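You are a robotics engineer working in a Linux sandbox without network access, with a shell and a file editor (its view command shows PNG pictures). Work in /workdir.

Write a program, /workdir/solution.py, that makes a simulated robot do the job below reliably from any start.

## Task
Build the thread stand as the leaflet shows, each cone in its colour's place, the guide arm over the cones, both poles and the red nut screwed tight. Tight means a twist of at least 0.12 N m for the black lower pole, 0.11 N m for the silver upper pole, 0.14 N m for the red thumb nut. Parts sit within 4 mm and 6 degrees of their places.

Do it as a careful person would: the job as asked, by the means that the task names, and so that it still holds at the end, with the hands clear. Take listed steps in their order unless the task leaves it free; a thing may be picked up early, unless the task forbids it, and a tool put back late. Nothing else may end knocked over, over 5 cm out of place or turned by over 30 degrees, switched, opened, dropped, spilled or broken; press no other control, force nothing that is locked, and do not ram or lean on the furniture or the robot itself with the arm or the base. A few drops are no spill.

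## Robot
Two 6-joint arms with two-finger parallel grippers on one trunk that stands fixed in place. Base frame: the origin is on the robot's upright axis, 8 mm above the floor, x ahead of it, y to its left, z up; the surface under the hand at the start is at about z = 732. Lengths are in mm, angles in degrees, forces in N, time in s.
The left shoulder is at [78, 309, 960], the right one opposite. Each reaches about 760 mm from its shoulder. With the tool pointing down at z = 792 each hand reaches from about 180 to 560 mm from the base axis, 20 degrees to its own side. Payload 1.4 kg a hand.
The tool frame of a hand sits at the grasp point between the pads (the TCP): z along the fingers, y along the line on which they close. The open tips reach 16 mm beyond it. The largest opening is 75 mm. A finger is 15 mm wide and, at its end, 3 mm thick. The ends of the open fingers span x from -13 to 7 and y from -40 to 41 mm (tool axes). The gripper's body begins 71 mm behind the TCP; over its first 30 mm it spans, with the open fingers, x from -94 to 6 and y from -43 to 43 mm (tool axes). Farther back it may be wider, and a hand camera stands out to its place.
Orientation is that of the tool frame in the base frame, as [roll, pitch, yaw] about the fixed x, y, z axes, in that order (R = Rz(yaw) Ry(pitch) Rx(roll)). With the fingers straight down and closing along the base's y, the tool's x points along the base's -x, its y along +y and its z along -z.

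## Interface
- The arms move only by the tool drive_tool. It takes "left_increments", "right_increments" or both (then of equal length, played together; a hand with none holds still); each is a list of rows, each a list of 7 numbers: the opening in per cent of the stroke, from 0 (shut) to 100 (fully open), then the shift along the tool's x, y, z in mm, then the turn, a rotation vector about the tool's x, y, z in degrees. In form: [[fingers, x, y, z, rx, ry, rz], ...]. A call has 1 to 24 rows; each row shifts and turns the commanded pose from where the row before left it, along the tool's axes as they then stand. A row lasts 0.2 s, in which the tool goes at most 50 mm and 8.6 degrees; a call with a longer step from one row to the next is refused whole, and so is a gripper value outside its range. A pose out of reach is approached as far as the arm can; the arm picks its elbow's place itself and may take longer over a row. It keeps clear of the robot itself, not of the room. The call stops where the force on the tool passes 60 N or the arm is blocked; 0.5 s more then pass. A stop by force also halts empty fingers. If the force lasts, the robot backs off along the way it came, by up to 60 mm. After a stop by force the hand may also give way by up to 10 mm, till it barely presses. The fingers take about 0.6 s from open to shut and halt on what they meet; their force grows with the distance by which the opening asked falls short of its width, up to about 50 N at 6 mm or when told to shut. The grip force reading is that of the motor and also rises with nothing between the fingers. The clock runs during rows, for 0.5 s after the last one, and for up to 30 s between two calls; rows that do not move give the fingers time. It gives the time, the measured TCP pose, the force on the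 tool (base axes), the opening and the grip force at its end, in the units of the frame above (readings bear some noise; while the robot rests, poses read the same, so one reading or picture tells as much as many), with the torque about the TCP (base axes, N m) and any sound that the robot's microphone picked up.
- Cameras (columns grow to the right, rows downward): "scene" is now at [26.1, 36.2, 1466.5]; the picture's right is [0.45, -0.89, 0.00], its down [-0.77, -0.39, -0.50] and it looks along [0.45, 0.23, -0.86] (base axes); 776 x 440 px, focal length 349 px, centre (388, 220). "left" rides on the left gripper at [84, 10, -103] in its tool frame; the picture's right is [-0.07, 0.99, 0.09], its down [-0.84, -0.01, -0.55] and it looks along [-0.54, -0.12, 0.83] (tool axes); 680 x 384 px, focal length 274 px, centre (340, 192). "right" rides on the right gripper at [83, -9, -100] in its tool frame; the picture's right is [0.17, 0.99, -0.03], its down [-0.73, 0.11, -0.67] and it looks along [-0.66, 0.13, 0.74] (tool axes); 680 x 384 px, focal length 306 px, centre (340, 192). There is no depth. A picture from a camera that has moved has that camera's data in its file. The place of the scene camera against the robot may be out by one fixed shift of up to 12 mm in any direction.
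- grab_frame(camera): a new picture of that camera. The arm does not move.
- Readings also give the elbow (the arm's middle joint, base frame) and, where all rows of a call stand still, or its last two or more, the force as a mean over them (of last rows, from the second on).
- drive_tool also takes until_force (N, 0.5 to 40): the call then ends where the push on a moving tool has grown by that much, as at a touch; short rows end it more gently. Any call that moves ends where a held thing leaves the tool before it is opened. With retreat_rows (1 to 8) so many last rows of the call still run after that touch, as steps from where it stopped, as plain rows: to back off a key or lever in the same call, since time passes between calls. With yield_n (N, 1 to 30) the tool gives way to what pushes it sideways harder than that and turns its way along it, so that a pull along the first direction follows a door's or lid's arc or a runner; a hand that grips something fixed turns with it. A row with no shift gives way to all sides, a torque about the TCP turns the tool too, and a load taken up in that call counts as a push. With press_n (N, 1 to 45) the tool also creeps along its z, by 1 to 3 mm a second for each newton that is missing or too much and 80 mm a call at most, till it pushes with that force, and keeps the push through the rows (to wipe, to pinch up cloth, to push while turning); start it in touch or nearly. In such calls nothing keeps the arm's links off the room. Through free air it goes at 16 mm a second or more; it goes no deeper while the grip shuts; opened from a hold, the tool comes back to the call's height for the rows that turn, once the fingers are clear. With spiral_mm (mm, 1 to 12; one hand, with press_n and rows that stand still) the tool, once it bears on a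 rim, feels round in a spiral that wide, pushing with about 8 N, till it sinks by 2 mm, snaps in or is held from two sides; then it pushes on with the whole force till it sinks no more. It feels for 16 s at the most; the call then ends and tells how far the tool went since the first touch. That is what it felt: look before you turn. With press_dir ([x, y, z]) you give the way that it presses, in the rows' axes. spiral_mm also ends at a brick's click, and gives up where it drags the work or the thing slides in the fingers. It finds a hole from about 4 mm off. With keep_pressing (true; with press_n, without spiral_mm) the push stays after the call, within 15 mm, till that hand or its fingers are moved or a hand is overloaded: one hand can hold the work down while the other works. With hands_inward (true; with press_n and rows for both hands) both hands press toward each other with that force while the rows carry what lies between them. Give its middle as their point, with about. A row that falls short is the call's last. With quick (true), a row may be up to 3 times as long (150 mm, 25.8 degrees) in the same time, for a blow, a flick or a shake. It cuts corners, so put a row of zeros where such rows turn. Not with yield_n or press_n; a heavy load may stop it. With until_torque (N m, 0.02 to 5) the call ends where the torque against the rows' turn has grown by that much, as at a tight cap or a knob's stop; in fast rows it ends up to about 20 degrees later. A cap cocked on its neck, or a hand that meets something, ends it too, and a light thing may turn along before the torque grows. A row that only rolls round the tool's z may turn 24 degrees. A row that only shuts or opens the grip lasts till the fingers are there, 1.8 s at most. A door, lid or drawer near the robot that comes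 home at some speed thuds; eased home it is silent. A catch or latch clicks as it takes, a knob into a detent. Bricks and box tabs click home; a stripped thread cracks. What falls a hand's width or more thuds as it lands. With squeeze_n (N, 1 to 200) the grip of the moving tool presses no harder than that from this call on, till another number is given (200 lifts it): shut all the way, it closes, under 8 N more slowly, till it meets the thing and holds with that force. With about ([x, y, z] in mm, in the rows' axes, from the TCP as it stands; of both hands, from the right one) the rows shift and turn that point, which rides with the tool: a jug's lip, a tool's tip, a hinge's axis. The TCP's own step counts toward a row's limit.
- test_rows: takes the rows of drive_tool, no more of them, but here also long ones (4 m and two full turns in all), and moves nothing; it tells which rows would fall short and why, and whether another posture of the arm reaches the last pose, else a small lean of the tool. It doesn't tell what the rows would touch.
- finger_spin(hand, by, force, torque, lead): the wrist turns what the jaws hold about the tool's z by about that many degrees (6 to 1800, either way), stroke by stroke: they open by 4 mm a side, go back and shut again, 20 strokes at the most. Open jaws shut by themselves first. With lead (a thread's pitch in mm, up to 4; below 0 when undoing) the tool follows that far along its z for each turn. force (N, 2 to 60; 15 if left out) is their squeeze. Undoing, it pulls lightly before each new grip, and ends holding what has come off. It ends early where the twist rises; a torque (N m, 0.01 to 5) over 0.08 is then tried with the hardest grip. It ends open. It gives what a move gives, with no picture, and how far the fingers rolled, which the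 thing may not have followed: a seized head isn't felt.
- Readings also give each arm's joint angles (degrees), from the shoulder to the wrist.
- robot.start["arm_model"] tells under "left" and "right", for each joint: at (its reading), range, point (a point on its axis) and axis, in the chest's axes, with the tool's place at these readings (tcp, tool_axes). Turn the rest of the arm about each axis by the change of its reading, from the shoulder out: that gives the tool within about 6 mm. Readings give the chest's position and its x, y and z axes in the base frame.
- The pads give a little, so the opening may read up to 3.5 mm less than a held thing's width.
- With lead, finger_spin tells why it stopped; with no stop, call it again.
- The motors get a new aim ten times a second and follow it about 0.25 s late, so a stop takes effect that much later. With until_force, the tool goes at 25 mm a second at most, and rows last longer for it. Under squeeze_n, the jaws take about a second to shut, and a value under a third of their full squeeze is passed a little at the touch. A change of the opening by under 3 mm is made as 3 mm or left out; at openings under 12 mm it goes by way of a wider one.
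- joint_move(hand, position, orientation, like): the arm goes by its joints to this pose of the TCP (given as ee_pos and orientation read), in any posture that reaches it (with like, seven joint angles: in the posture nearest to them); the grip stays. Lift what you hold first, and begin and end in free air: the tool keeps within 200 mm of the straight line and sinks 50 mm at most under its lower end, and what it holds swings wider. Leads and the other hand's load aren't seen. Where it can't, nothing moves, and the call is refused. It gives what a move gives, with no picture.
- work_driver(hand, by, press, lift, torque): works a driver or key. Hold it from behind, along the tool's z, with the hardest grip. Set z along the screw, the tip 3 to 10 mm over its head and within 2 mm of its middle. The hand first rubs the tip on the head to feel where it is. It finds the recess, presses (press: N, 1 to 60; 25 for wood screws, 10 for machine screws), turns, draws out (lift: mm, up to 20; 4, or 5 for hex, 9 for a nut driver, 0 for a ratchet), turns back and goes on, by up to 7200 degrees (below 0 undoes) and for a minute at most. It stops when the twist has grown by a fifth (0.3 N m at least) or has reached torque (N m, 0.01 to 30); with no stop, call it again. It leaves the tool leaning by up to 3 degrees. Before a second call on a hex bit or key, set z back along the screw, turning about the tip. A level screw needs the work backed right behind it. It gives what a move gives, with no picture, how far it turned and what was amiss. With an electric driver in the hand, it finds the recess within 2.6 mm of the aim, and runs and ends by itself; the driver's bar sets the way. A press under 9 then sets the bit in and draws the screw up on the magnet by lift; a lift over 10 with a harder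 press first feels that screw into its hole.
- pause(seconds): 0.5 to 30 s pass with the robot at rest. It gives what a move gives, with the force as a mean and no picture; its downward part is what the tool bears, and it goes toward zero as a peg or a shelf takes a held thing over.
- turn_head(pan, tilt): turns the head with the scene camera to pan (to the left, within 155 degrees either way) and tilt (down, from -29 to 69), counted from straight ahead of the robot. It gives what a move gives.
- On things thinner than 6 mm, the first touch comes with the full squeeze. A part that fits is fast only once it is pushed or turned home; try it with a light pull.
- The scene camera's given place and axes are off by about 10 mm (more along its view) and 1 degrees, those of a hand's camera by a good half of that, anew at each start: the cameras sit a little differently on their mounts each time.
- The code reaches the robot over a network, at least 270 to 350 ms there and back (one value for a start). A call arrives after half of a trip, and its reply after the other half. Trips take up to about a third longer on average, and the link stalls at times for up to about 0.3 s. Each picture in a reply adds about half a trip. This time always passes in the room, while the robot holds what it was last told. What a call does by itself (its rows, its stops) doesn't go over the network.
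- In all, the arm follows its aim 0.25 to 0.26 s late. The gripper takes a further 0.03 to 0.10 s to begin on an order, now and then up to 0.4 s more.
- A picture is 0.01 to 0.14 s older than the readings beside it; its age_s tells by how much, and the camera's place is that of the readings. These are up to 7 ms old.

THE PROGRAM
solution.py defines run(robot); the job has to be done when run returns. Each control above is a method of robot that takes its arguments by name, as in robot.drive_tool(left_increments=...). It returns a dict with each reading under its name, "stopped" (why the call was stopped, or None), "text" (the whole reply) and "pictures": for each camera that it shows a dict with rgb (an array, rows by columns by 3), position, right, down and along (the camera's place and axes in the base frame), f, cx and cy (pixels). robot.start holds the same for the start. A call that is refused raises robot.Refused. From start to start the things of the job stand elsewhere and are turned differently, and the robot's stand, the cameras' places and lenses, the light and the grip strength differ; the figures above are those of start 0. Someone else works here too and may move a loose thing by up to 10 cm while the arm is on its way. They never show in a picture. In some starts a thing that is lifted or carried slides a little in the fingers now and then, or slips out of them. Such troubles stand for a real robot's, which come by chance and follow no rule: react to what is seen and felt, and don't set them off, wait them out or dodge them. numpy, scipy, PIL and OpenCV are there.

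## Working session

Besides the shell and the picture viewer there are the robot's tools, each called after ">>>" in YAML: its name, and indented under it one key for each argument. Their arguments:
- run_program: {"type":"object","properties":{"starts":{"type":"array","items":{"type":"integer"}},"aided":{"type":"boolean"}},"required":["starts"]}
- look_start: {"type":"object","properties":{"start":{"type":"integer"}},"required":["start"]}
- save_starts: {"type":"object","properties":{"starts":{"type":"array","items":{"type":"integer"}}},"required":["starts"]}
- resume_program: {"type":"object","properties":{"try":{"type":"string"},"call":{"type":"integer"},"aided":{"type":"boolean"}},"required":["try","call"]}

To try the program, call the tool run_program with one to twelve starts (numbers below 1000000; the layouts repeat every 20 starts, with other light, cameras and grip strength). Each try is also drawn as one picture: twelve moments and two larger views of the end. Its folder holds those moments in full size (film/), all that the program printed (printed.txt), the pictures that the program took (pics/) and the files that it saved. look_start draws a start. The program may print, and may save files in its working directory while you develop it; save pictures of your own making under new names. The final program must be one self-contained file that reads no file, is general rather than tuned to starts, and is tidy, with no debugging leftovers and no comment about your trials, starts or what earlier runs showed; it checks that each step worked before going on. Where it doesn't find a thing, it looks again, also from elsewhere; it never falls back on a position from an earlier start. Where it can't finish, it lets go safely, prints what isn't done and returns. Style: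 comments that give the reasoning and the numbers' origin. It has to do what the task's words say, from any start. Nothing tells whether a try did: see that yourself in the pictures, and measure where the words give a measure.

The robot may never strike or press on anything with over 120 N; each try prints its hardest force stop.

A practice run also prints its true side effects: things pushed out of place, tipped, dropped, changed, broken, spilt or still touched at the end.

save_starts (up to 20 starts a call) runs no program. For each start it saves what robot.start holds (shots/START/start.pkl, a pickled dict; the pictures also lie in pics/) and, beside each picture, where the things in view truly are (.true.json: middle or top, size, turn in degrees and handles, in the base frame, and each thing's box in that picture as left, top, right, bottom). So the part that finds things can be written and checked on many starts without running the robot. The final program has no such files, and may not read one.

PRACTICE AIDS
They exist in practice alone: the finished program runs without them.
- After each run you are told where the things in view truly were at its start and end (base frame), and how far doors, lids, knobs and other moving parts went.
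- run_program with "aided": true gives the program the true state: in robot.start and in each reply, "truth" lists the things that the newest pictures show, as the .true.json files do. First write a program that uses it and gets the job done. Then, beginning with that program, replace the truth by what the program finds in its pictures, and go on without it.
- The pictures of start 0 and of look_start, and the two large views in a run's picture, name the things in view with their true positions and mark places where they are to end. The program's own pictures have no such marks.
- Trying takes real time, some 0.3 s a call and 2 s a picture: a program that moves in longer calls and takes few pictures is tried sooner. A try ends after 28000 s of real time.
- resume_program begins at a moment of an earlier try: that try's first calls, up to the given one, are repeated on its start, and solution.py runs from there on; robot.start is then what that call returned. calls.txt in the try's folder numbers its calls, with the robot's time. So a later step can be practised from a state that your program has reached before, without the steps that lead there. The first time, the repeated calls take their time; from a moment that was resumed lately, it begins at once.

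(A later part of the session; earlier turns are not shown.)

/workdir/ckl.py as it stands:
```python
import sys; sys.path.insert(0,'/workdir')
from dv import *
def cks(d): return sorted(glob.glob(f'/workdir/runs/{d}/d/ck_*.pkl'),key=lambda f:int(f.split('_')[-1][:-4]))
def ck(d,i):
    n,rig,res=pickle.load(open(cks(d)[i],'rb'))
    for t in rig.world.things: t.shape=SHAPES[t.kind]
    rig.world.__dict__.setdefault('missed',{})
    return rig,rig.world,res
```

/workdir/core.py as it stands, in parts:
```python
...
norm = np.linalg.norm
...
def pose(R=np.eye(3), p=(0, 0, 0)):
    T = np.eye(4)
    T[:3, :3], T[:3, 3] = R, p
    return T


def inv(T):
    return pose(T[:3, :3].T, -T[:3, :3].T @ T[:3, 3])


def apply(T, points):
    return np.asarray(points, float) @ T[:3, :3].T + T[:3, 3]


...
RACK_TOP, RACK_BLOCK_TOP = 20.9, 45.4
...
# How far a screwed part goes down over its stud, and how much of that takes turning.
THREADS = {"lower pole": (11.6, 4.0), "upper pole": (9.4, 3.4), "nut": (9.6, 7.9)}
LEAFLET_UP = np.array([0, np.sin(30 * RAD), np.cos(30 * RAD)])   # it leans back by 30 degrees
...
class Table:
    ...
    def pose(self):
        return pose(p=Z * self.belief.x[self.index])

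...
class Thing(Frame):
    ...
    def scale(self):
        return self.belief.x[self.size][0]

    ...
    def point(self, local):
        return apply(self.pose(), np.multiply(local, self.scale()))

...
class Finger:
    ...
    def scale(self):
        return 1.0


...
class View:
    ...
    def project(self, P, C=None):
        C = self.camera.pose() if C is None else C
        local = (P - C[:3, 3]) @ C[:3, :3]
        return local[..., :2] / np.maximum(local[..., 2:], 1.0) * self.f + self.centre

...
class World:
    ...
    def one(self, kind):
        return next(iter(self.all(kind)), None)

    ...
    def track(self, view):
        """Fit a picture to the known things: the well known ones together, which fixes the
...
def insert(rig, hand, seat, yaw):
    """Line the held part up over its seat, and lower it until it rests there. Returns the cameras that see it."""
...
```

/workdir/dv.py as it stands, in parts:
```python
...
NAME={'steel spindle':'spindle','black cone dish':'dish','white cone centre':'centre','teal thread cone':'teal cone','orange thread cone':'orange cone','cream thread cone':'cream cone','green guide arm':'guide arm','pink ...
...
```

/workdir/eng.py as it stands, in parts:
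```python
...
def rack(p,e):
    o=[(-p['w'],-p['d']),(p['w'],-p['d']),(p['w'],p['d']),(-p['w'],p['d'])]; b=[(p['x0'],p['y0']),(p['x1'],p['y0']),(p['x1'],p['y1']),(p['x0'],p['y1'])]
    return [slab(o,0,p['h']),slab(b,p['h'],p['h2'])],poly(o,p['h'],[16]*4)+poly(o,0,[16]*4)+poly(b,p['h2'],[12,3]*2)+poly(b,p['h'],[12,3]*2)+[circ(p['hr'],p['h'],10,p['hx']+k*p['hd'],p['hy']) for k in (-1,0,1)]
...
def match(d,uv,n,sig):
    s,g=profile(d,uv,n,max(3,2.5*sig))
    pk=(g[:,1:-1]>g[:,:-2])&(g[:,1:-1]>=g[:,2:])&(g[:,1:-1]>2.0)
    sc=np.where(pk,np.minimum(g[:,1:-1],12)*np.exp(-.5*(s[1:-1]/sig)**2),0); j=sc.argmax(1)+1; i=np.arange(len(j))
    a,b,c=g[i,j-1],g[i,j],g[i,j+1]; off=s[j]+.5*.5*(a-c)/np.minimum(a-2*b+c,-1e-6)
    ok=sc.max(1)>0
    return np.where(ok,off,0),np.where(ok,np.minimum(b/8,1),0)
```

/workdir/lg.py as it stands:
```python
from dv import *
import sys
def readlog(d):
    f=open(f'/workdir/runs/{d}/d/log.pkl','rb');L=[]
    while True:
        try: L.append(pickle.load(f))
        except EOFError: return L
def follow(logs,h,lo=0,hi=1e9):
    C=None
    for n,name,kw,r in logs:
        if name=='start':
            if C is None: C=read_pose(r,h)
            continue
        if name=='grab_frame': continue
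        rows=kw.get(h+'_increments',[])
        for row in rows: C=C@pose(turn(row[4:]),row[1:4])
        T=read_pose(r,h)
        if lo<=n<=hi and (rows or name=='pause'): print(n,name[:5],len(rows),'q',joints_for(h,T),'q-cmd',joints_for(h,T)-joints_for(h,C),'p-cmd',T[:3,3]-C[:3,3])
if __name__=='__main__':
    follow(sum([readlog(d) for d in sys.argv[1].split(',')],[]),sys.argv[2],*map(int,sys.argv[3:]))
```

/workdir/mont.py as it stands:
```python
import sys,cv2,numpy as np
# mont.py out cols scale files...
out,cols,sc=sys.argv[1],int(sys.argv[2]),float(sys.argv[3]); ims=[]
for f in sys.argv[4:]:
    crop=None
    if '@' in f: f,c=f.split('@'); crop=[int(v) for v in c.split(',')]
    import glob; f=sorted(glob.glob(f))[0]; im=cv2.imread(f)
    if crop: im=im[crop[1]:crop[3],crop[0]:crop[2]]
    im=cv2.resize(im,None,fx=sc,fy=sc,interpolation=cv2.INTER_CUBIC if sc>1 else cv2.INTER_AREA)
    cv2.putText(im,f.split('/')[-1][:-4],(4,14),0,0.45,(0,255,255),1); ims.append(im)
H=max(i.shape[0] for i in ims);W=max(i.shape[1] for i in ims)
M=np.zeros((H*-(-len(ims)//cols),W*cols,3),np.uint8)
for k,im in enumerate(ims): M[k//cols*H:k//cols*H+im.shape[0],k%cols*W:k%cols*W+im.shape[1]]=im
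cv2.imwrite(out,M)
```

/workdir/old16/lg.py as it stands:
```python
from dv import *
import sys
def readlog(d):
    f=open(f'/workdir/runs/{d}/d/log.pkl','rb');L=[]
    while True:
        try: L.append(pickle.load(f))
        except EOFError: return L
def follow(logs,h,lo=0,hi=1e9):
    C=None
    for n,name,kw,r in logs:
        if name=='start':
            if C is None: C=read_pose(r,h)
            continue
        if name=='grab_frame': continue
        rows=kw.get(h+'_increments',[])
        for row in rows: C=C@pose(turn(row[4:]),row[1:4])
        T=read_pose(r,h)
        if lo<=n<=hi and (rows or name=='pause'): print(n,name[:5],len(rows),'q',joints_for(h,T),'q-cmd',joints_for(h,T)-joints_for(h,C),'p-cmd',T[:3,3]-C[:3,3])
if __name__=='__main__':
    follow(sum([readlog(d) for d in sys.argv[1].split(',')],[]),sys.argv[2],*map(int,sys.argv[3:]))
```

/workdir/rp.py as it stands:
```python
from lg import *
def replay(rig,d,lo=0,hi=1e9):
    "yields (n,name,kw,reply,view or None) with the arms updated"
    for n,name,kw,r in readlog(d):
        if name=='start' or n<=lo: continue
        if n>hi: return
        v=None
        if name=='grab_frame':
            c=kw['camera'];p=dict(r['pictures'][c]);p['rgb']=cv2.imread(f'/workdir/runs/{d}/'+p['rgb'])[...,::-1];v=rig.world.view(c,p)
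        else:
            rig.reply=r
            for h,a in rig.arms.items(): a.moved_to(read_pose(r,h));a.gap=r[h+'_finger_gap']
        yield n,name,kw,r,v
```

View /workdir/m.png

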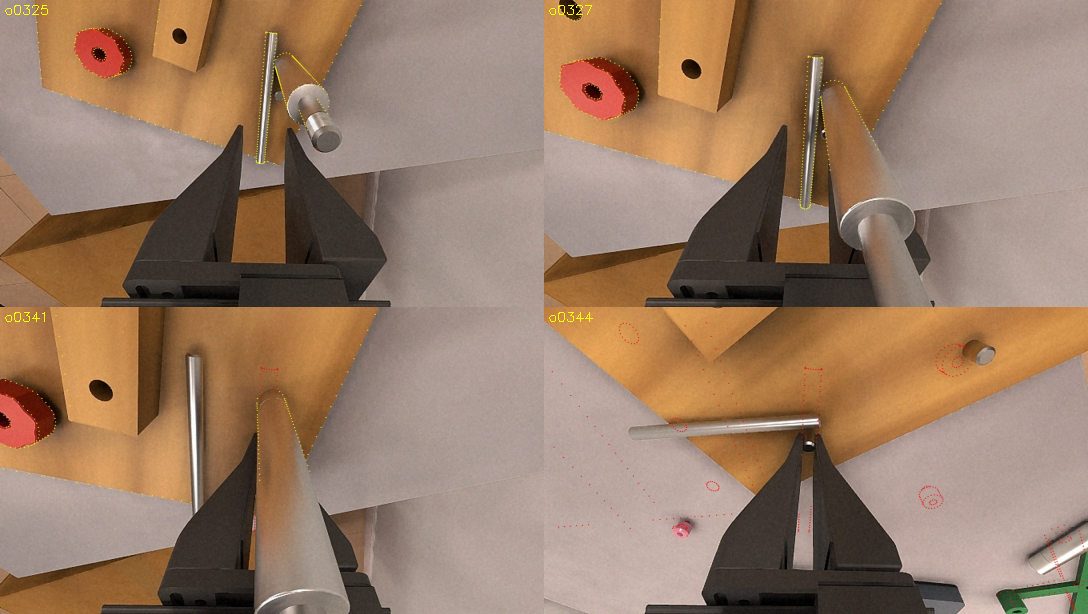

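```bash
cd /workdir && F='s/np\.float64\(([-0-9]+)\.?[0-9]*\)/\1/g; s/, side=None//; s/array//g; s/([0-9])\.[0-9]+ /\1 /g; s/ +/ /g'; awk '$1>=349 && $1<=452' runs/048_start555/d/out.txt | grep -E "examined|Hold|approach" | sed -E "$F" | cut -c1-110; echo;  awk '$1>=352 && $1<=468' runs/048_start545/d/out.txt | grep -E "examined|Hold|approach" | sed -E "$F" | cut -c1-110; ls runs/048_start555/d | grep -E "^o0(3[5-7]|4[345])" | tr '\n' ' '; echo; ls runs/048_start545/d | grep -E "^o04[1-6]" | tr '\n' ' '
```

```text
359 examined spindle 0 [ 566 -146 749.73] (([ 582.94, -240.03, 771.56]), 90) False
359 spindle [ 558 -286 771.56] 215 Hold(hand='right', height=85, bite=11, pitch=120) [[ 0 -0 0. ]
367 approach 3.0
384 examined spindle 0 [ 489 -106 749.74] 0 False
392 examined spindle 0 [ 565 -134 749.71] 0 False
403 examined spindle 0 [ 599 -521 749.72] 0 False
412 examined spindle 0 [558 244 749.76] (([539.66, 194.29, 753.81]), 91) False
425 examined spindle 0 [ 395 -304 749.72] 0 False
434 examined spindle 0 [475 -98 821.22] (([ 478.59, -102 , 762.18]), 96) True
434 aside spindle True [431 -79 767.96] Hold(hand='left', height=8, bite=11, pitch=120) Way(cost=40, yaw=-26, 
442 approach -0.1

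363 examined spindle 0 [ 495 -222 758.28] (([ 495.84, -221.86, 758.78]), 90) False
363 spindle [ 471 -268 758.78] 217 Hold(hand='right', height=85, bite=11, pitch=90) [[ -0 0 0. ]
369 approach 1.9
399 examined spindle 0 [388 65 737.84] (([387. , 67.02, 737.84]), 90) False
410 examined spindle 0 [ 325 -286 737.29] (([ 316.42, -253.23, 741.77]), 89) False
410 spindle [ 310 -305 741.08] 115 Hold(hand='right', height=85, bite=11, pitch=78) True
421 spindle [ 320 -306 741.09] 230 Hold(hand='left', height=85, bite=11, pitch=-48) [[ -0 0 0. ]
428 approach 13.1
445 examined spindle 0 [ 330 -317 737.23] (([ 318.37, -319.18, 741.24]), 89) False
445 spindle [ 321 -267 740.38] 230 Hold(hand='right', height=60, bite=11, pitch=90) [[ 0 0 0. ]
458 aside spindle True [ 334 -261 740.38] Hold(hand='right', height=60, bite=11, pitch=-60) Way(cost=67, yaw=8
464 approach 16.9
o0352.jpg o0353.jpg o0354.jpg o0355.jpg o0357.jpg o0362.jpg o0364.jpg o0366.jpg o0368.jpg o0379.jpg o0439.jpg o0441.jpg o0443.jpg o0458.jpg o0459.jpg 
o0413.jpg o0415.jpg o0417.jpg o0420.jpg o0421.jpg o0425.jpg o0427.jpg o0432.jpg o0433.jpg o0434.jpg o0435.jpg o0436.jpg o0437.jpg o0439.jpg o0448.jpg o0450.jpg o0452.jpg o0454.jpg o0457.jpg o0458.jpg o0461.jpg o0463.jpg o0467.jpg o0468.jpg o0469.jpg 
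```

```bash
cd /workdir && A=runs/048_start555/d; B=runs/048_start545/d; ls $B | grep -E "^o03[67]" | tr '\n' ' '; python3 mont.py m.png 3 0.36 $A/o0368.jpg $A/o0443.jpg $B/o0370.jpg $B/o0427.jpg $B/o0461.jpg $B/o0463.jpg; python3 - <<'EOF'
import sys;sys.path.insert(0,'/workdir')
from lg import *
for d,a,b,h in (('048_start555',367,373,'right'),('048_start555',442,451,'left'),('048_start545',369,380,'right')):
  print(d,[(n,round(r[h+'_ee_pos'][2]),r[h+'_finger_gap'],round(r[h+'_force'][2])) for n,name,kw,r in readlog(d) if a<=n<=b and name=='drive_tool'])
EOF
```

```text
o0366.jpg o0368.jpg o0370.jpg 048_start555 [(367, 788, 24.9, 1), (369, 786, 24.9, 1), (370, 785, 24.9, 5), (371, 784, 0.0, 3), (372, 785, 12.0, 1), (373, 785, 0.0, -1)]
048_start555 [(442, 783, 64.7, 0), (444, 782, 64.7, 1), (445, 782, 64.7, 0), (446, 783, 64.7, 0), (447, 783, 64.7, 0), (448, 779, 64.7, 1), (449, 779, 17.1, 3), (450, 779, 12.6, 3), (451, 779, 0.0, 1)]
048_start545 [(369, 772, 25.0, 2), (371, 770, 25.0, 2), (372, 767, 25.0, -2), (373, 770, 25.0, -1), (374, 770, 25.0, -1), (375, 770, 25.0, -2), (376, 769, 25.0, 1), (377, 769, 6.7, 0), (378, 768, 11.5, -1), (379, 770, 6.5, 1), (380, 814, 6.5, -3)]
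```

View /workdir/m.png

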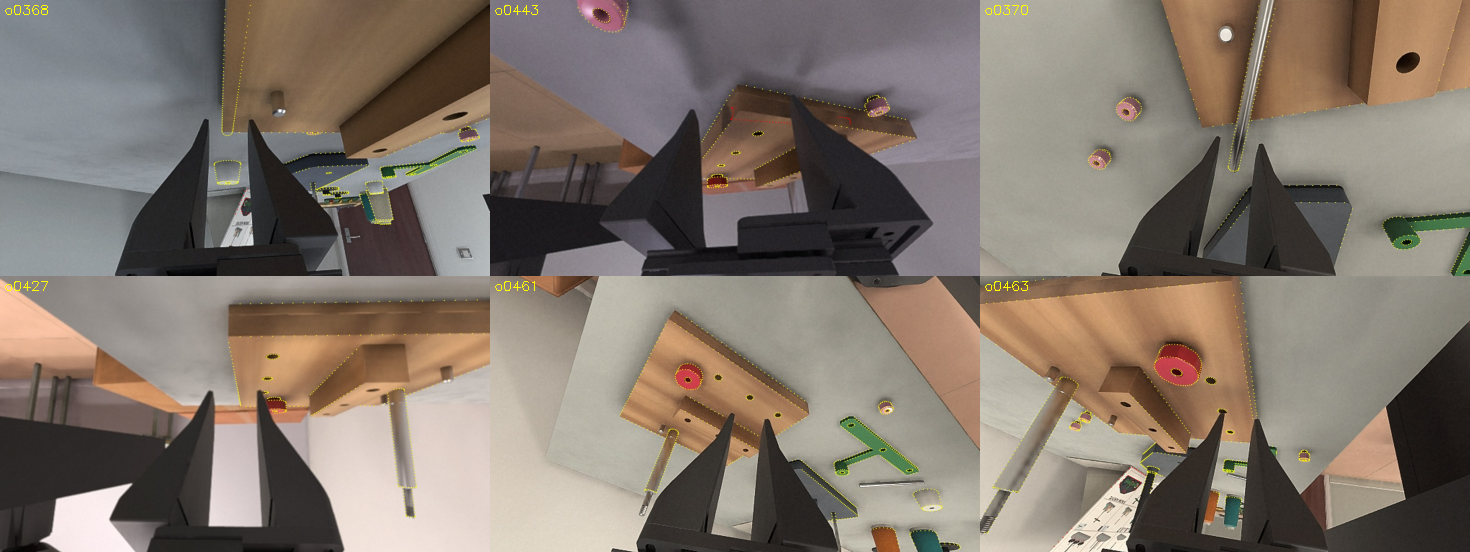

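```bash
cd /workdir && sed -n '/^def likeliest_rod/,/^def find_stud/p' src/e_find.py | head -48; cat > rs.py <<'EOF'
import sys,re;sys.path.insert(0,'/workdir')
from lg import *
def cases():
  for f in sorted(glob.glob('/workdir/runs/04[2348]*/d/out.txt')):
    d=f.split('/')[3];L=open(f).read().split('\n');log=readlog(d)
    for a,b in zip(L,L[1:]):
        m=re.match(r'(\d+)  rod (\S+)',a);e=re.match(r'\d+ examined (spindle|upper pole) (\S+) \[(.*?)\] \(array\(\[(.*?)\]\), (\d+)',b)
        if m and e and int(e[5])>30:
            n=int(m[1]);p=np.array(e[4].split(','),float)
            T=[t['centre'] for k,_,_,r in log if n-12<=k<=n for t in r.get('truth',[]) if NAME.get(t['name'])==e[1]]
            yield d,n,e[1],float(m[2]),float(e[2]),p,min([norm((p-c)[:2]) for c in T],default=999)
if __name__=='__main__':
    C=list(cases())
    for real in (1,0): print('real' if real else 'false',' '.join('%s/%d%s:%.2f,%.2f'%(c[0][-3:],c[1],c[2][0],c[3],c[4]) for c in C if (c[6]<25)==real))
EOF
python3 rs.py
```

```text
def likeliest_rod(world, shots, thing):
    """Breed random places and headings for a fallen rod near where it was sighted. Its height and slope follow,
    since it bears on something on either side of its middle. Returns the merit (0.6 to 1.2 for a real rod)
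    and the pose of the best."""
    shape, scale, sighting, random = thing.shape, thing.scale(), thing.sighting, np.random.default_rng(0)
    marks, centre = np.linspace(2, shape.high[2] - 2, 16), level(thing.point(shape.middle))
    radii = scale * np.array([next(s.r0 for s in shape.solids if z < s.z1) for z in marks])
    along = scale * (marks - shape.middle[2])
    grid = centre + np.array(list(itertools.product(range(-130, 131, 2), range(-130, 131, 2), [0])))
    bed = bed_heights(world, thing, grid, radii[0]).reshape(131, 131)
    others = bodies_of([t for t in world.things if t is not thing and t.kind not in CARRIERS])
    greys = [~colour_mask(world, view, "rack") & ~paint(view, others, 2) for view, _ in shots]

    def laid(middles, ways):
        P = middles[:, None] + ways[:, None] * along[:, None]
        heights = bed[tuple(np.clip((P - centre + 131) // 2, 0, 130).astype(int).T[:2])].T - radii[0] + radii
        slopes = (heights[:, None, 8:] - heights[:, :8, None]) / (along[8:] - along[:8, None])
        spans = (heights[:, :8, None] - slopes * along[:8, None]).reshape(len(P), -1)
        slope = slopes.reshape(len(P), -1)[np.arange(len(P)), spans.argmax(1)]
        return middles + np.outer(spans.max(1), Z), unit(ways + np.outer(slope, Z))

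    places, ways = random.normal(size=(2, 20000, 3)) * (22, 22, 0)
    places, ways = centre + places, unit(ways)
    for width in (3, 2, 1.2, 0.6, 0.3, 0):
        middles, axes = laid(places, ways)
        P = middles[:, None] + axes[:, None] * along[:, None]
        merits = np.mean([rod_merits(view, grey, P, radii) for (view, _), grey in zip(shots, greys)], axis=0)
        if sighting is not None:
            merits *= 0.4 + 0.6 * np.minimum(sighting.changed[pixels_of(sighting, sighting.project(P))].mean(0) * 2, 1)
        best = np.repeat(np.argsort(-merits)[:30], 40)
        noise = width * random.normal(size=(3, len(best), 3)) * np.outer(np.arange(len(best)) % 40 > 0, (1, 1, 0))
        places, ways = places[best] + noise[0] + 3 * noise[1, :, :1] * ways[best], unit(ways[best] + noise[2] / 50)
    # A spindle's ends are alike. It is easier to right if the far one counts as its top.
    middle, axis = middles[best[0]], axes[best[0]]
    flip = thing.kind == "spindle" and axis @ (unit(level(middle - ROOTS[nearest_hand(middle)])) + Z) < 0
    R = turn(swing(Z, -axis if flip else axis))
    return merits.max(), pose(R, middle - R @ shape.middle * scale)


def shot_of(world, view, thing):
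    """A picture to be used after the arms have moved on, with all that may hide a thing in it."""
    view.camera = Still(view.camera)
    return view, [blocker for blocker in world.blockers() if blocker[3] is not thing]


def likeliest_pose(world, shots, kind, guesses):
    """Of some (pose, whether it leans on something), the one that suits some (view, blockers) best
    once it is fitted to them. Returns the share of its edges that show, the pose, and whether it leans."""
real 545/363s:0.88,0.85 545/399s:0.71,0.37 545/796u:0.77,0.90 545/825u:0.60,0.62 564/410s:1.05,0.65 579/320s:0.77,0.59
false 545/355s:1.22,0.52 555/610u:0.99,0.73 545/410s:0.73,0.62 545/445s:0.65,0.66 555/359s:0.55,0.73 555/412s:0.64,0.60 555/434s:0.62,0.55 555/479s:0.60,0.64 555/511s:0.52,0.54 555/880u:0.54,0.64 555/988u:0.50,0.62 555/1178u:0.51,0.53 555/1283u:0.55,0.61 555/1363u:0.51,0.55 564/375s:0.84,0.83 564/420s:0.67,0.76 564/934u:0.79,0.55 564/962u:0.76,0.69 564/992u:0.68,0.72 579/384s:0.62,0.67 579/402s:0.53,0.08 579/410s:0.54,0.56
```

```bash
cd /workdir && grep -h "approach" runs/04[2-8]_start*/d/out.txt | awk '{print int($3+0.5)}' | sort -n | uniq -c | awk '{printf "%s:%s ",$2,$1}'; echo; sed -n '/^def find_on_rack/,/^def /p' src/e_find.py | sed -n 4,9p; cat > pg.py <<'EOF'
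from rp import *
from ckl import *
import core;core.debug=lambda *a:None
ims=[]
for d,n in (('048_start545',366),('048_start545',461),('048_start579',323),('048_start555',362),('048_start564',1118),('048_start545',948)):
    C=[int(f.split('_')[-1][:-4]) for f in cks(d)];i=max(k for k,c in enumerate(C) if c<n);rig,w,_=ck(d,i)
    V=[v for m,_,_,_,v in replay(rig,d,C[i],n) if v is not None and m>n-3 and w.track(v)]
    v=V[-1];rack=w.one('rack');g=np.mgrid[110:-110:-.55,-110:110:.55];P=rack.point(np.c_[g[1].ravel(),g[0].ravel(),np.full(g[0].size,RACK_TOP)])
    im=cv2.remap(v.rgb[...,::-1].astype(np.uint8),v.project(P).reshape(*g[0].shape,2).astype(np.float32),None,cv2.INTER_CUBIC)
    for x in range(-100,101,20):
        for y in range(-100,101,20): cv2.circle(im,(round((x+110)/.55),round((110-y)/.55)),1+(x==0 and y==0),(255,0,0),-1)
    ims.append(im);_,w0,_=ck(d,0);r=w0.one('rack')
    print(d[-3:],[(apply(inv(r.pose()),w0.one(k).pose()[:3,3])/r.scale()).round(1).tolist() for k in ('lower pole','upper pole','nut')])
cv2.imwrite('m.png',np.vstack([np.hstack(ims[:3]),np.hstack(ims[3:])]))
EOF
python3 pg.py
```

```text
-2:5 -1:9 0:70 1:40 2:28 3:10 4:4 5:2 7:1 9:1 13:1 15:1 17:1 
    rack = world.one("rack")
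    if rack is None:
        return None
    others = paint(view, bodies_of([t for t in world.things if t is not rack]), 2)
    trials = [trial(world, view, kind, pose(p=rack.point([x, 63, RACK_TOP])), lying(11), others) for x in (-43, 43)]
    support, T = max(trials, key=lambda result: result[0])
545 [[-43.4, 82.4, 21.2], [21.0, 74.1, 20.8], [53.1, -55.8, 21.0]]
545 [[-43.4, 82.4, 21.2], [21.0, 74.1, 20.8], [53.1, -55.8, 21.0]]
579 [[-57.5, 53.6, 20.2], [16.7, 71.5, 20.6], [55.0, -50.4, 21.0]]
555 [[-68.6, 54.3, 20.4], [45.5, 54.4, 21.2], [77.6, -58.1, 21.2]]
564 [[27.5, 86.1, 21.1], [-31.6, 63.4, 21.3], [54.5, -43.2, 21.3]]Traceback (most recent call last):
  File "/workdir/pg.py", line 8, in <module>
    v=V[-1];rack=w.one('rack');g=np.mgrid[110:-110:-.55,-110:110:.55];P=rack.point(np.c_[g[1].ravel(),g[0].ravel(),np.full(g[0].size,RACK_TOP)])
      ~^^^^
IndexError: list index out of range
```

View /workdir/m.png

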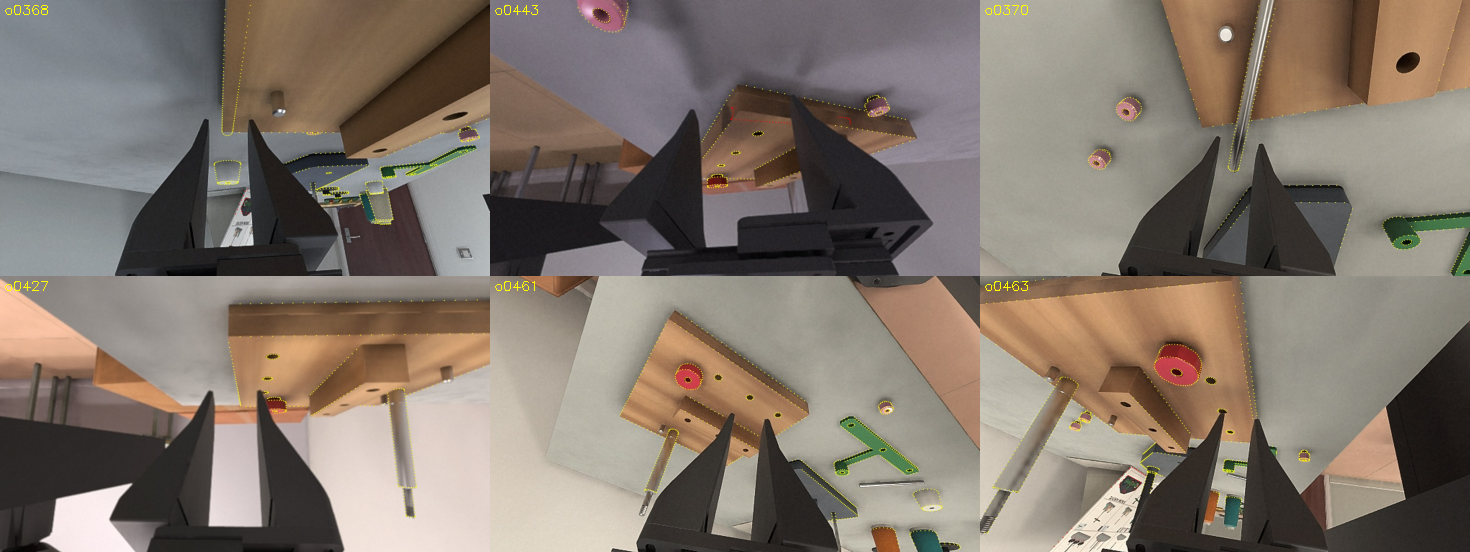

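```bash
cd /workdir && sed -i "s/,('048_start564',1118),('048_start545',948)//; s/np.vstack(\[np.hstack(ims\[:3\]),np.hstack(ims\[3:\])\])/np.vstack([np.hstack(ims[:2])[:200],np.hstack(ims[2:])[:200]])/" pg.py && python3 pg.py >/dev/null
```

```text
(no output)
```

View /workdir/m.png

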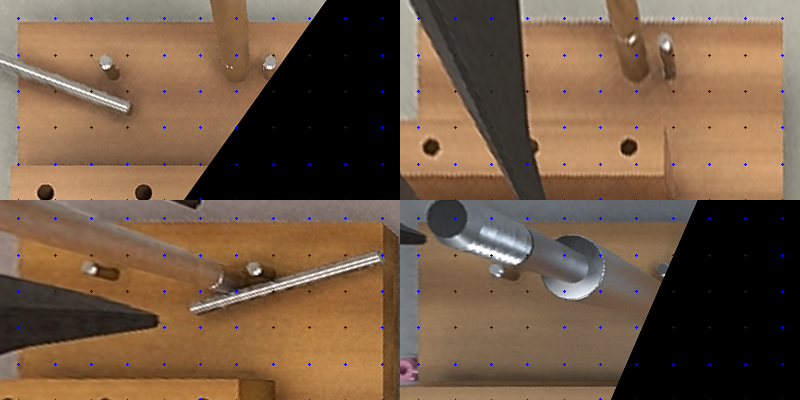

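```bash
cd /workdir && ls && wc -l src/*.py && cat sub.py && grep -n "rack_shape" src/*.py && grep -n "cornered" src/*.py
```

```text
__pycache__
ba.pkl
ba.py
ba2.py
build.sh
bz.py
chk.py
chk0.png
chk1.png
ckl.py
core.py
cs.py
cs2.py
cs3.py
dl.py
dr.py
drop.py
dv.py
eng.py
err.py
err2.py
ex.py
f.sh
fall.py
ff.py
fs.py
full.py
fy.py
gy.py
hd.py
inhand.py
ins.sh
jumps.py
kfit.py
ld.py
lf.py
lg.py
lib0.py
lint.py
m.png
mock.py
mont.py
new45
new47
nutlog.py
o1.txt
o2.txt
old16
old17
old19
old27
old28
old35
old38
p.py
p2.py
p3.py
pg.py
pics
poses.pkl
rec.py
rod.py
rp.py
rr.py
rs.py
runs
rx.py
shots
sm.py
snap
snapt.py
solution.py
src
src_bak1
src_bak10
src_bak11
src_bak12
src_bak13
src_bak14
src_bak2
src_bak3
src_bak4
src_bak5
src_bak6
src_bak7
src_bak8
src_bak9
st.py
start0
stirx.py
stiry.py
sub.py
sv.py
svall.py
t1.py
t2.py
t3.py
t4.py
t5.py
tb.py
tr.py
tt.py
v
x.sh
yaws.py
   172 src/a_geom.py
   167 src/b_shapes.py
   339 src/c_kin.py
   328 src/d_world.py
   687 src/e_find.py
   227 src/f_motion.py
   191 src/g_look.py
   266 src/h_plan.py
   440 src/i_skills.py
   283 src/j_main.py
  3100 total
def sub(f,a,b,n=1):
    if '/' not in f and not f.endswith('.py'):
        import glob; f=glob.glob(f'/workdir/src/{f}_*.py')[0]
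    s=open(f).read(); assert a in s,(f,a); assert n!=1 or s.count(a)==1,('many',f,a); open(f,'w').write(s.replace(a,b))
def cut(f,a,b,new):
    "replace from marker a up to (not including) marker b (None: end)"
    if '/' not in f and not f.endswith('.py'):
        import glob; f=glob.glob(f'/workdir/src/{f}_*.py')[0]
    s=open(f).read(); i=s.index(a); j=len(s) if b is None else s.index(b,i+1); open(f,'w').write(s[:i]+new+s[j:])
src/b_shapes.py:91:def rack_shape():
src/b_shapes.py:125:    "foot": foot_shape(), "rack": rack_shape(), "guide arm": guide_shape(), "leaflet": leaflet_shape(),
src/d_world.py:109:        self.cornered = set()       # the kinds of which a part was last found where no proper grip gets at it
src/h_plan.py:135:    Where it is cornered, the fingers may come barely open and askew: as they shut, they turn it square."""
src/h_plan.py:137:    def __init__(self, world, thing, T, lift, only=None, reserved=(), cornered=False):
src/h_plan.py:139:        places = [*grip.places, *grip.makeshifts] if cornered or only else grip.places
src/h_plan.py:141:        askews = range(-widest, widest + 1, 15) if cornered and on_its_side(T) else [0]
src/h_plan.py:155:                    gap = least_gap(thing, T, tool) if cornered else grip.gap
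src/h_plan.py:162:def present_stop(world, thing, cornered=False):
src/h_plan.py:165:    return Stop(world, thing, T, min(lift, 45) if on_its_side(T) else lift, cornered=cornered)
src/j_main.py:53:    for cornered in (False, True):
src/j_main.py:54:        source = present_stop(rig.world, thing, cornered)
src/j_main.py:55:        tilts = rests(thing)[-1:] if cornered and on_its_side(source.pose) else rests(thing)
src/j_main.py:59:            debug("aside", thing.kind, cornered, thing.pose()[:3, 3], carry.hold, source.ways[carry.hold], carry.target.pose[:3, 2:].T)
src/j_main.py:189:            if carry is None and kind in world.cornered:        # a second search has come to the same
src/j_main.py:190:                world.cornered.remove(kind)
src/j_main.py:194:                world.cornered.add(kind)
```

```bash
cd /workdir && cat src/b_shapes.py
```

```text
class Shape:
    """Solids, and the edges by which a camera knows them: the sides of round solids,
    circles (r, z, x, y) and straight lines. Faint edges help a fit but prove nothing."""

    def __init__(self, solids, sides=(), circles=(), lines=(), faint=(), step=5.0):
        self.solids, self.lines = solids, [(np.array(line, float), True) for line in lines]
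        self.sides = [(s, True) for s in sides] + [(s, False) for s in faint if isinstance(s, Round)]
        self.circles = [(c, True) for c in circles] + [(c, False) for c in faint if not isinstance(c, Round)]
        self.clouds = [s.cloud(step) for s in solids]
        self.cloud = np.vstack(self.clouds)
        self.low, self.high = self.cloud.min(0), self.cloud.max(0)
        self.middle = (self.low + self.high) / 2
        self.radius = norm(self.cloud - self.middle, axis=1).max()

    def distance(self, P):
        return np.min([s.distance(P) for s in self.solids], axis=0)

    def hides(self, P, eye, grow):
        hidden = np.zeros(len(P), bool)
        near = norm(np.cross(unit(P - eye), self.middle - eye), axis=1) < self.radius + grow + 1
        if near.any():
            hidden[near] = np.any([s.hides(P[near], eye, grow) for s in self.solids], axis=0)
        return hidden

    def edges(self, eye, pixel):
        """Points on the edges as seen from eye, their tangents, and which must show.
        pixel is the size of one in mm; circles of only a few are left out."""
        lines, found, step = list(self.lines), [], max(3.5 * pixel, self.radius / 22)
        for s, sure in self.sides:
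            e = eye - s.at
            graze = (s.r0 + s.slope * (e[2] - s.z0)) / max(np.hypot(e[0], e[1]), 1e-6)
            if abs(graze) < 0.95:
                for a in np.arctan2(e[1], e[0]) + np.array([-1, 1]) * np.arccos(graze):
                    out = np.array([np.cos(a), np.sin(a), 0])
                    lines.append((s.at + [out * s.r0 + Z * s.z0, out * s.r1 + Z * s.z1], sure))
        for (a, b), sure in lines:
            n = int(norm(b - a) / step) + 1
            found.append((a + np.outer((np.arange(n) + 0.5) / n, b - a), np.tile(unit(b - a), (n, 1)), [sure] * n))
        for (r, z, *at), sure in self.circles:
            P = ring(r, z, int(max(np.clip(3 * r / pixel, 10, 20), 2 * np.pi * r / step)) * (r > min(2 * pixel, 6)))
            found.append((P + [*(at or (0, 0)), 0], np.cross(Z, P) / r, np.full(len(P), sure)))
        return [np.concatenate(column) for column in zip(*found)]


def rim(outline, heights, trim=4.0):
    """The straight edges of an outline at some heights, without their rounded corners."""
    lines = []
    for a, b in zip(np.array(outline, float), np.roll(outline, -1, axis=0)):
        lines += [((*(a + trim * unit(b - a)), z), (*(b - trim * unit(b - a)), z)) for z in heights]
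    return lines


def lathe(profile, sides, circles, faint=(), faint_sides=()):
    solids = [Round(*piece) for piece in profile]
    return Shape(solids, [solids[i] for i in sides], circles, (), [*faint, *(solids[i] for i in faint_sides)], 4.0)


# ----------------------------------------------------------------------------
# The kit, measured by fitting these outlines to close pictures. A kit's size
# differs by some percent as a whole; that factor is estimated with the poses.
# Each part's origin is in the middle of its underside, z up.
# ----------------------------------------------------------------------------
FOOT_TOP, BOSS_TOP, STUD_TOP = 18.7, 28.4, 40.0
FOOT_HOLES = [(k * 84.2, -27.5) for k in (-1, 0, 1)]     # left to right, as the leaflet shows them
FOOT_STUD = (0.0, 45.9)
RACK_TOP, RACK_BLOCK_TOP = 20.9, 45.4
RACK_SPINDLES = [(x, -2.3, 7.5) for x in (-71.7, -23.9, 23.9)]
GUIDE_TOP, GUIDE_HUB_TOP = 4.4, 18.5
GUIDE_HOLES = [(k * 84.2, -36.8) for k in (-1, 0, 1)]
GUIDE_HUB = (0.0, 36.8)
LOWER_SHOULDER, LOWER_TOP = 119.0, 130.0
UPPER_SHOULDER, UPPER_TOP = 99.3, 128.0
SPINDLE_LENGTH, EYELET_STEM = 104.5, 4.3
SPINDLE_REST, CENTRE_REST, CONE_REST = 3.4, 36.0, 22.8      # heights over the foot's underside, once built
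# How far a screwed part goes down over its stud, and how much of that takes turning.
THREADS = {"lower pole": (11.6, 4.0), "upper pole": (9.4, 3.4), "nut": (9.6, 7.9)}
LEAFLET_UP = np.array([0, np.sin(30 * RAD), np.cos(30 * RAD)])   # it leans back by 30 degrees


def foot_shape():
    outline = [(-129.2, -68.9), (129.2, -68.9), (129.2, 10.6), (28.7, 67.9), (-28.7, 67.9), (-129.2, 10.6)]
    boss = Round(13.0, FOOT_TOP, 10.4, BOSS_TOP, *FOOT_STUD)
    stud = Round(3.3, BOSS_TOP, 3.3, STUD_TOP, *FOOT_STUD)
    return Shape([slab(outline, 0, FOOT_TOP), boss, stud], [stud], [(3.6, FOOT_TOP, *at) for at in FOOT_HOLES],
                 rim(outline, (0.3, FOOT_TOP)),
                 [(13.0, FOOT_TOP, *FOOT_STUD), (10.4, BOSS_TOP, *FOOT_STUD), (2.9, STUD_TOP, *FOOT_STUD)], step=7.0)


def rack_shape():
    board = [(-100.4, -98.0), (100.4, -98.0), (100.4, 98.0), (-100.4, 98.0)]
    block = [(-88.9, -15.7), (41.2, -15.7), (41.2, 11.2), (-88.9, 11.2)]
    return Shape([slab(board, 0, RACK_TOP), slab(block, RACK_TOP, RACK_BLOCK_TOP)], (),
                 [(4.3, RACK_TOP, x, -69.2) for x, _, _ in RACK_SPINDLES],
                 rim(board, (0, RACK_TOP)) + rim(block, (RACK_TOP, RACK_BLOCK_TOP))[:2], step=8.0)


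def guide_shape():
    hub = Round(10.3, 0, 10.3, GUIDE_HUB_TOP, *GUIDE_HUB)
    outline = [(-7.5, 30), (-7.5, -26.2), (-97.6, -26.2), (-97.6, -47.4), (97.6, -47.4), (97.6, -26.2),
               (7.5, -26.2), (7.5, 30)]
    return Shape([box(-97.6, 97.6, -47.4, -26.2, 0, GUIDE_TOP), box(-7.5, 7.5, -28, 30, 0, GUIDE_TOP), hub], [hub],
                 [(4.3, GUIDE_TOP, *at) for at in GUIDE_HOLES]
                 + [(r, z, *GUIDE_HUB) for r, z in ((10.3, GUIDE_HUB_TOP), (3.8, GUIDE_HUB_TOP), (10.3, 0.2))],
                 rim(outline, (0, GUIDE_TOP))[:-2], step=4.0)


def on_leaflet(points):
    """Points given across and up the sheet, in the leaflet's frame."""
    points = np.array(points, float)
    return points[:, :1] * X + points[:, 1:] * LEAFLET_UP


def leaflet_shape():
    sheet = on_leaflet([(-223.5, 6), (223.5, 6), (223.5, 324.5), (-223.5, 324.5)])
    plan = on_leaflet([(114, 29.5), (206.5, 29.5), (206.5, 58.5), (170, 79.5), (150, 79.5), (114, 58.5)])
    lines = [line for corners in (sheet, plan) for line in zip(corners, np.roll(corners, -1, axis=0))]
    return Shape([Hull([*sheet, (-223.5, 165, 0), (223.5, 165, 0)])], lines=lines, step=14.0)


CONE = lathe([(25.5, 0, 25.0, 9.6), (27.5, 9.6, 21.5, 93.2), (21.5, 93.2, 13.8, 98.0), (13.8, 98.0, 13.0, 104.8)],
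             [1], [(27.5, 9.6), (21.5, 93.2), (10.4, 104.8)], [(13.8, 98.0), (13.0, 104.8)])
SHAPES = {
    "foot": foot_shape(), "rack": rack_shape(), "guide arm": guide_shape(), "leaflet": leaflet_shape(),
    "teal cone": CONE, "orange cone": CONE, "cream cone": CONE,
    "dish": lathe([(37.0, 0, 37.0, 3.5), (10.1, 3.5, 10.1, 16.5)], [], [(37.0, 0), (37.0, 3.5)],
                  [(10.1, 16.5), (4.0, 16.5)]),
    "centre": lathe([(20.2, 0, 15.1, 28.4)], [], [(15.1, 28.4), (3.8, 28.4)], [(20.2, 0)], [0]),
    "eyelet": lathe([(3.8, 0, 3.8, 4.3), (6.9, 4.3, 6.9, 13.0)], [1], [(6.9, 4.3), (6.9, 13.0)],
                    [(3.8, 0), (2.5, 13.6), (2.5, -0.1)], [0]),
    "nut": lathe([(8.0, 0, 8.0, 5.1), (14.5, 5.1, 14.5, 15.6)], [1], [(14.5, 5.1), (14.5, 15.6), (3.6, 15.6)],
                 [(8.0, 0)], [0]),
    "spindle": lathe([(3.7, 0, 3.7, SPINDLE_LENGTH)], [0], [], [(3.7, 0.6), (3.7, SPINDLE_LENGTH - 0.6)]),
    "lower pole": lathe([(8.25, 0, 8.25, LOWER_SHOULDER), (3.65, LOWER_SHOULDER, 3.65, LOWER_TOP)], [0, 1],
                        [(8.25, 0), (8.25, LOWER_SHOULDER)], [(3.65, LOWER_TOP - 0.6)]),
    "upper pole": lathe([(7.5, 0, 7.5, UPPER_SHOULDER), (3.65, UPPER_SHOULDER, 3.65, UPPER_TOP)], [0, 1],
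                        [], [(7.5, 0), (7.5, UPPER_SHOULDER), (3.65, UPPER_TOP - 0.6)]),
}
CONES = ("teal cone", "orange cone", "cream cone")
STEEL = ("spindle", "upper pole")
RODS = (*STEEL, "lower pole")


def finger_shape(side):
    """A finger in tool axes, its pad at y = 0: a triangular plate, straight on the camera's
    side. Its outline was triangulated from pictures at different openings."""
    cuts = [(15.0, -5.3, 0, 2.8), (-12.2, -29.5, 1, 7.7), (-44.8, -62.0, 4, 21.5), (-57.0, -94.0, 5, 23.0)]
    solids = [Hull([(x, side * y, z) for z, back, *faces in pair for x in (back, 5.4) for y in faces])
              for pair in zip(cuts, cuts[1:])]
    line = np.array([(5.3, 21.5, -44.8), (5.3, 7.7, -12.2), (5.4, 2.75, 15.1), (5.1, 0.2, 14.7), (-5.3, 0.15, 14.8),
                     (-17.8, 0.2, 1.0), (-36.2, 1.4, -19.2)]) * [1, side, 1]
    return Shape(solids, lines=list(zip(line, line[1:])), step=9.0)


# The rest of the robot, from the task's figures and from pictures of it; a little generous.
FINGERS = {side: finger_shape(side) for side in (-1, 1)}
PALM = Shape([box(-95, 8, -50, 50, -82, -55), Round(31, -190, 31, -82, -44, 0)], step=14.0)
HOUSING = Shape([Hull([(x, y, z) for x, z in ((88.5, -105), (102.5, -121.5), (82, -138.5), (68, -122))
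                       for y in (-25, 25)]), box(-15, 75, -13, 13, -130, -117)], step=10.0)     # the camera on its rod
WRIST = Shape([box(-105, -30, -33, 33, 20, 106), box(-45, 38, -42, 42, -38, 45)], step=22.0)
FOREARM = Shape([box(-98, 35, -45, 45, -40, 70), box(-95, -25, -36, 36, 70, 245)], step=25.0)
UPPER_ARM = Shape([Round(52, -40, 48, 264)], step=28.0)
TRUNK = Shape([box(-80, 160, -450, 450, 865, 895), Round(40, 895, 40, 1400, -45, 0),
               Round(55, 895, 55, 1010, 60, 300), Round(55, 895, 55, 1010, 60, -300)], step=18.0)
TIP_CORNERS = [(-5.3, 0, 15), (5.4, 0, 15)]
STROKE = 75.0
```

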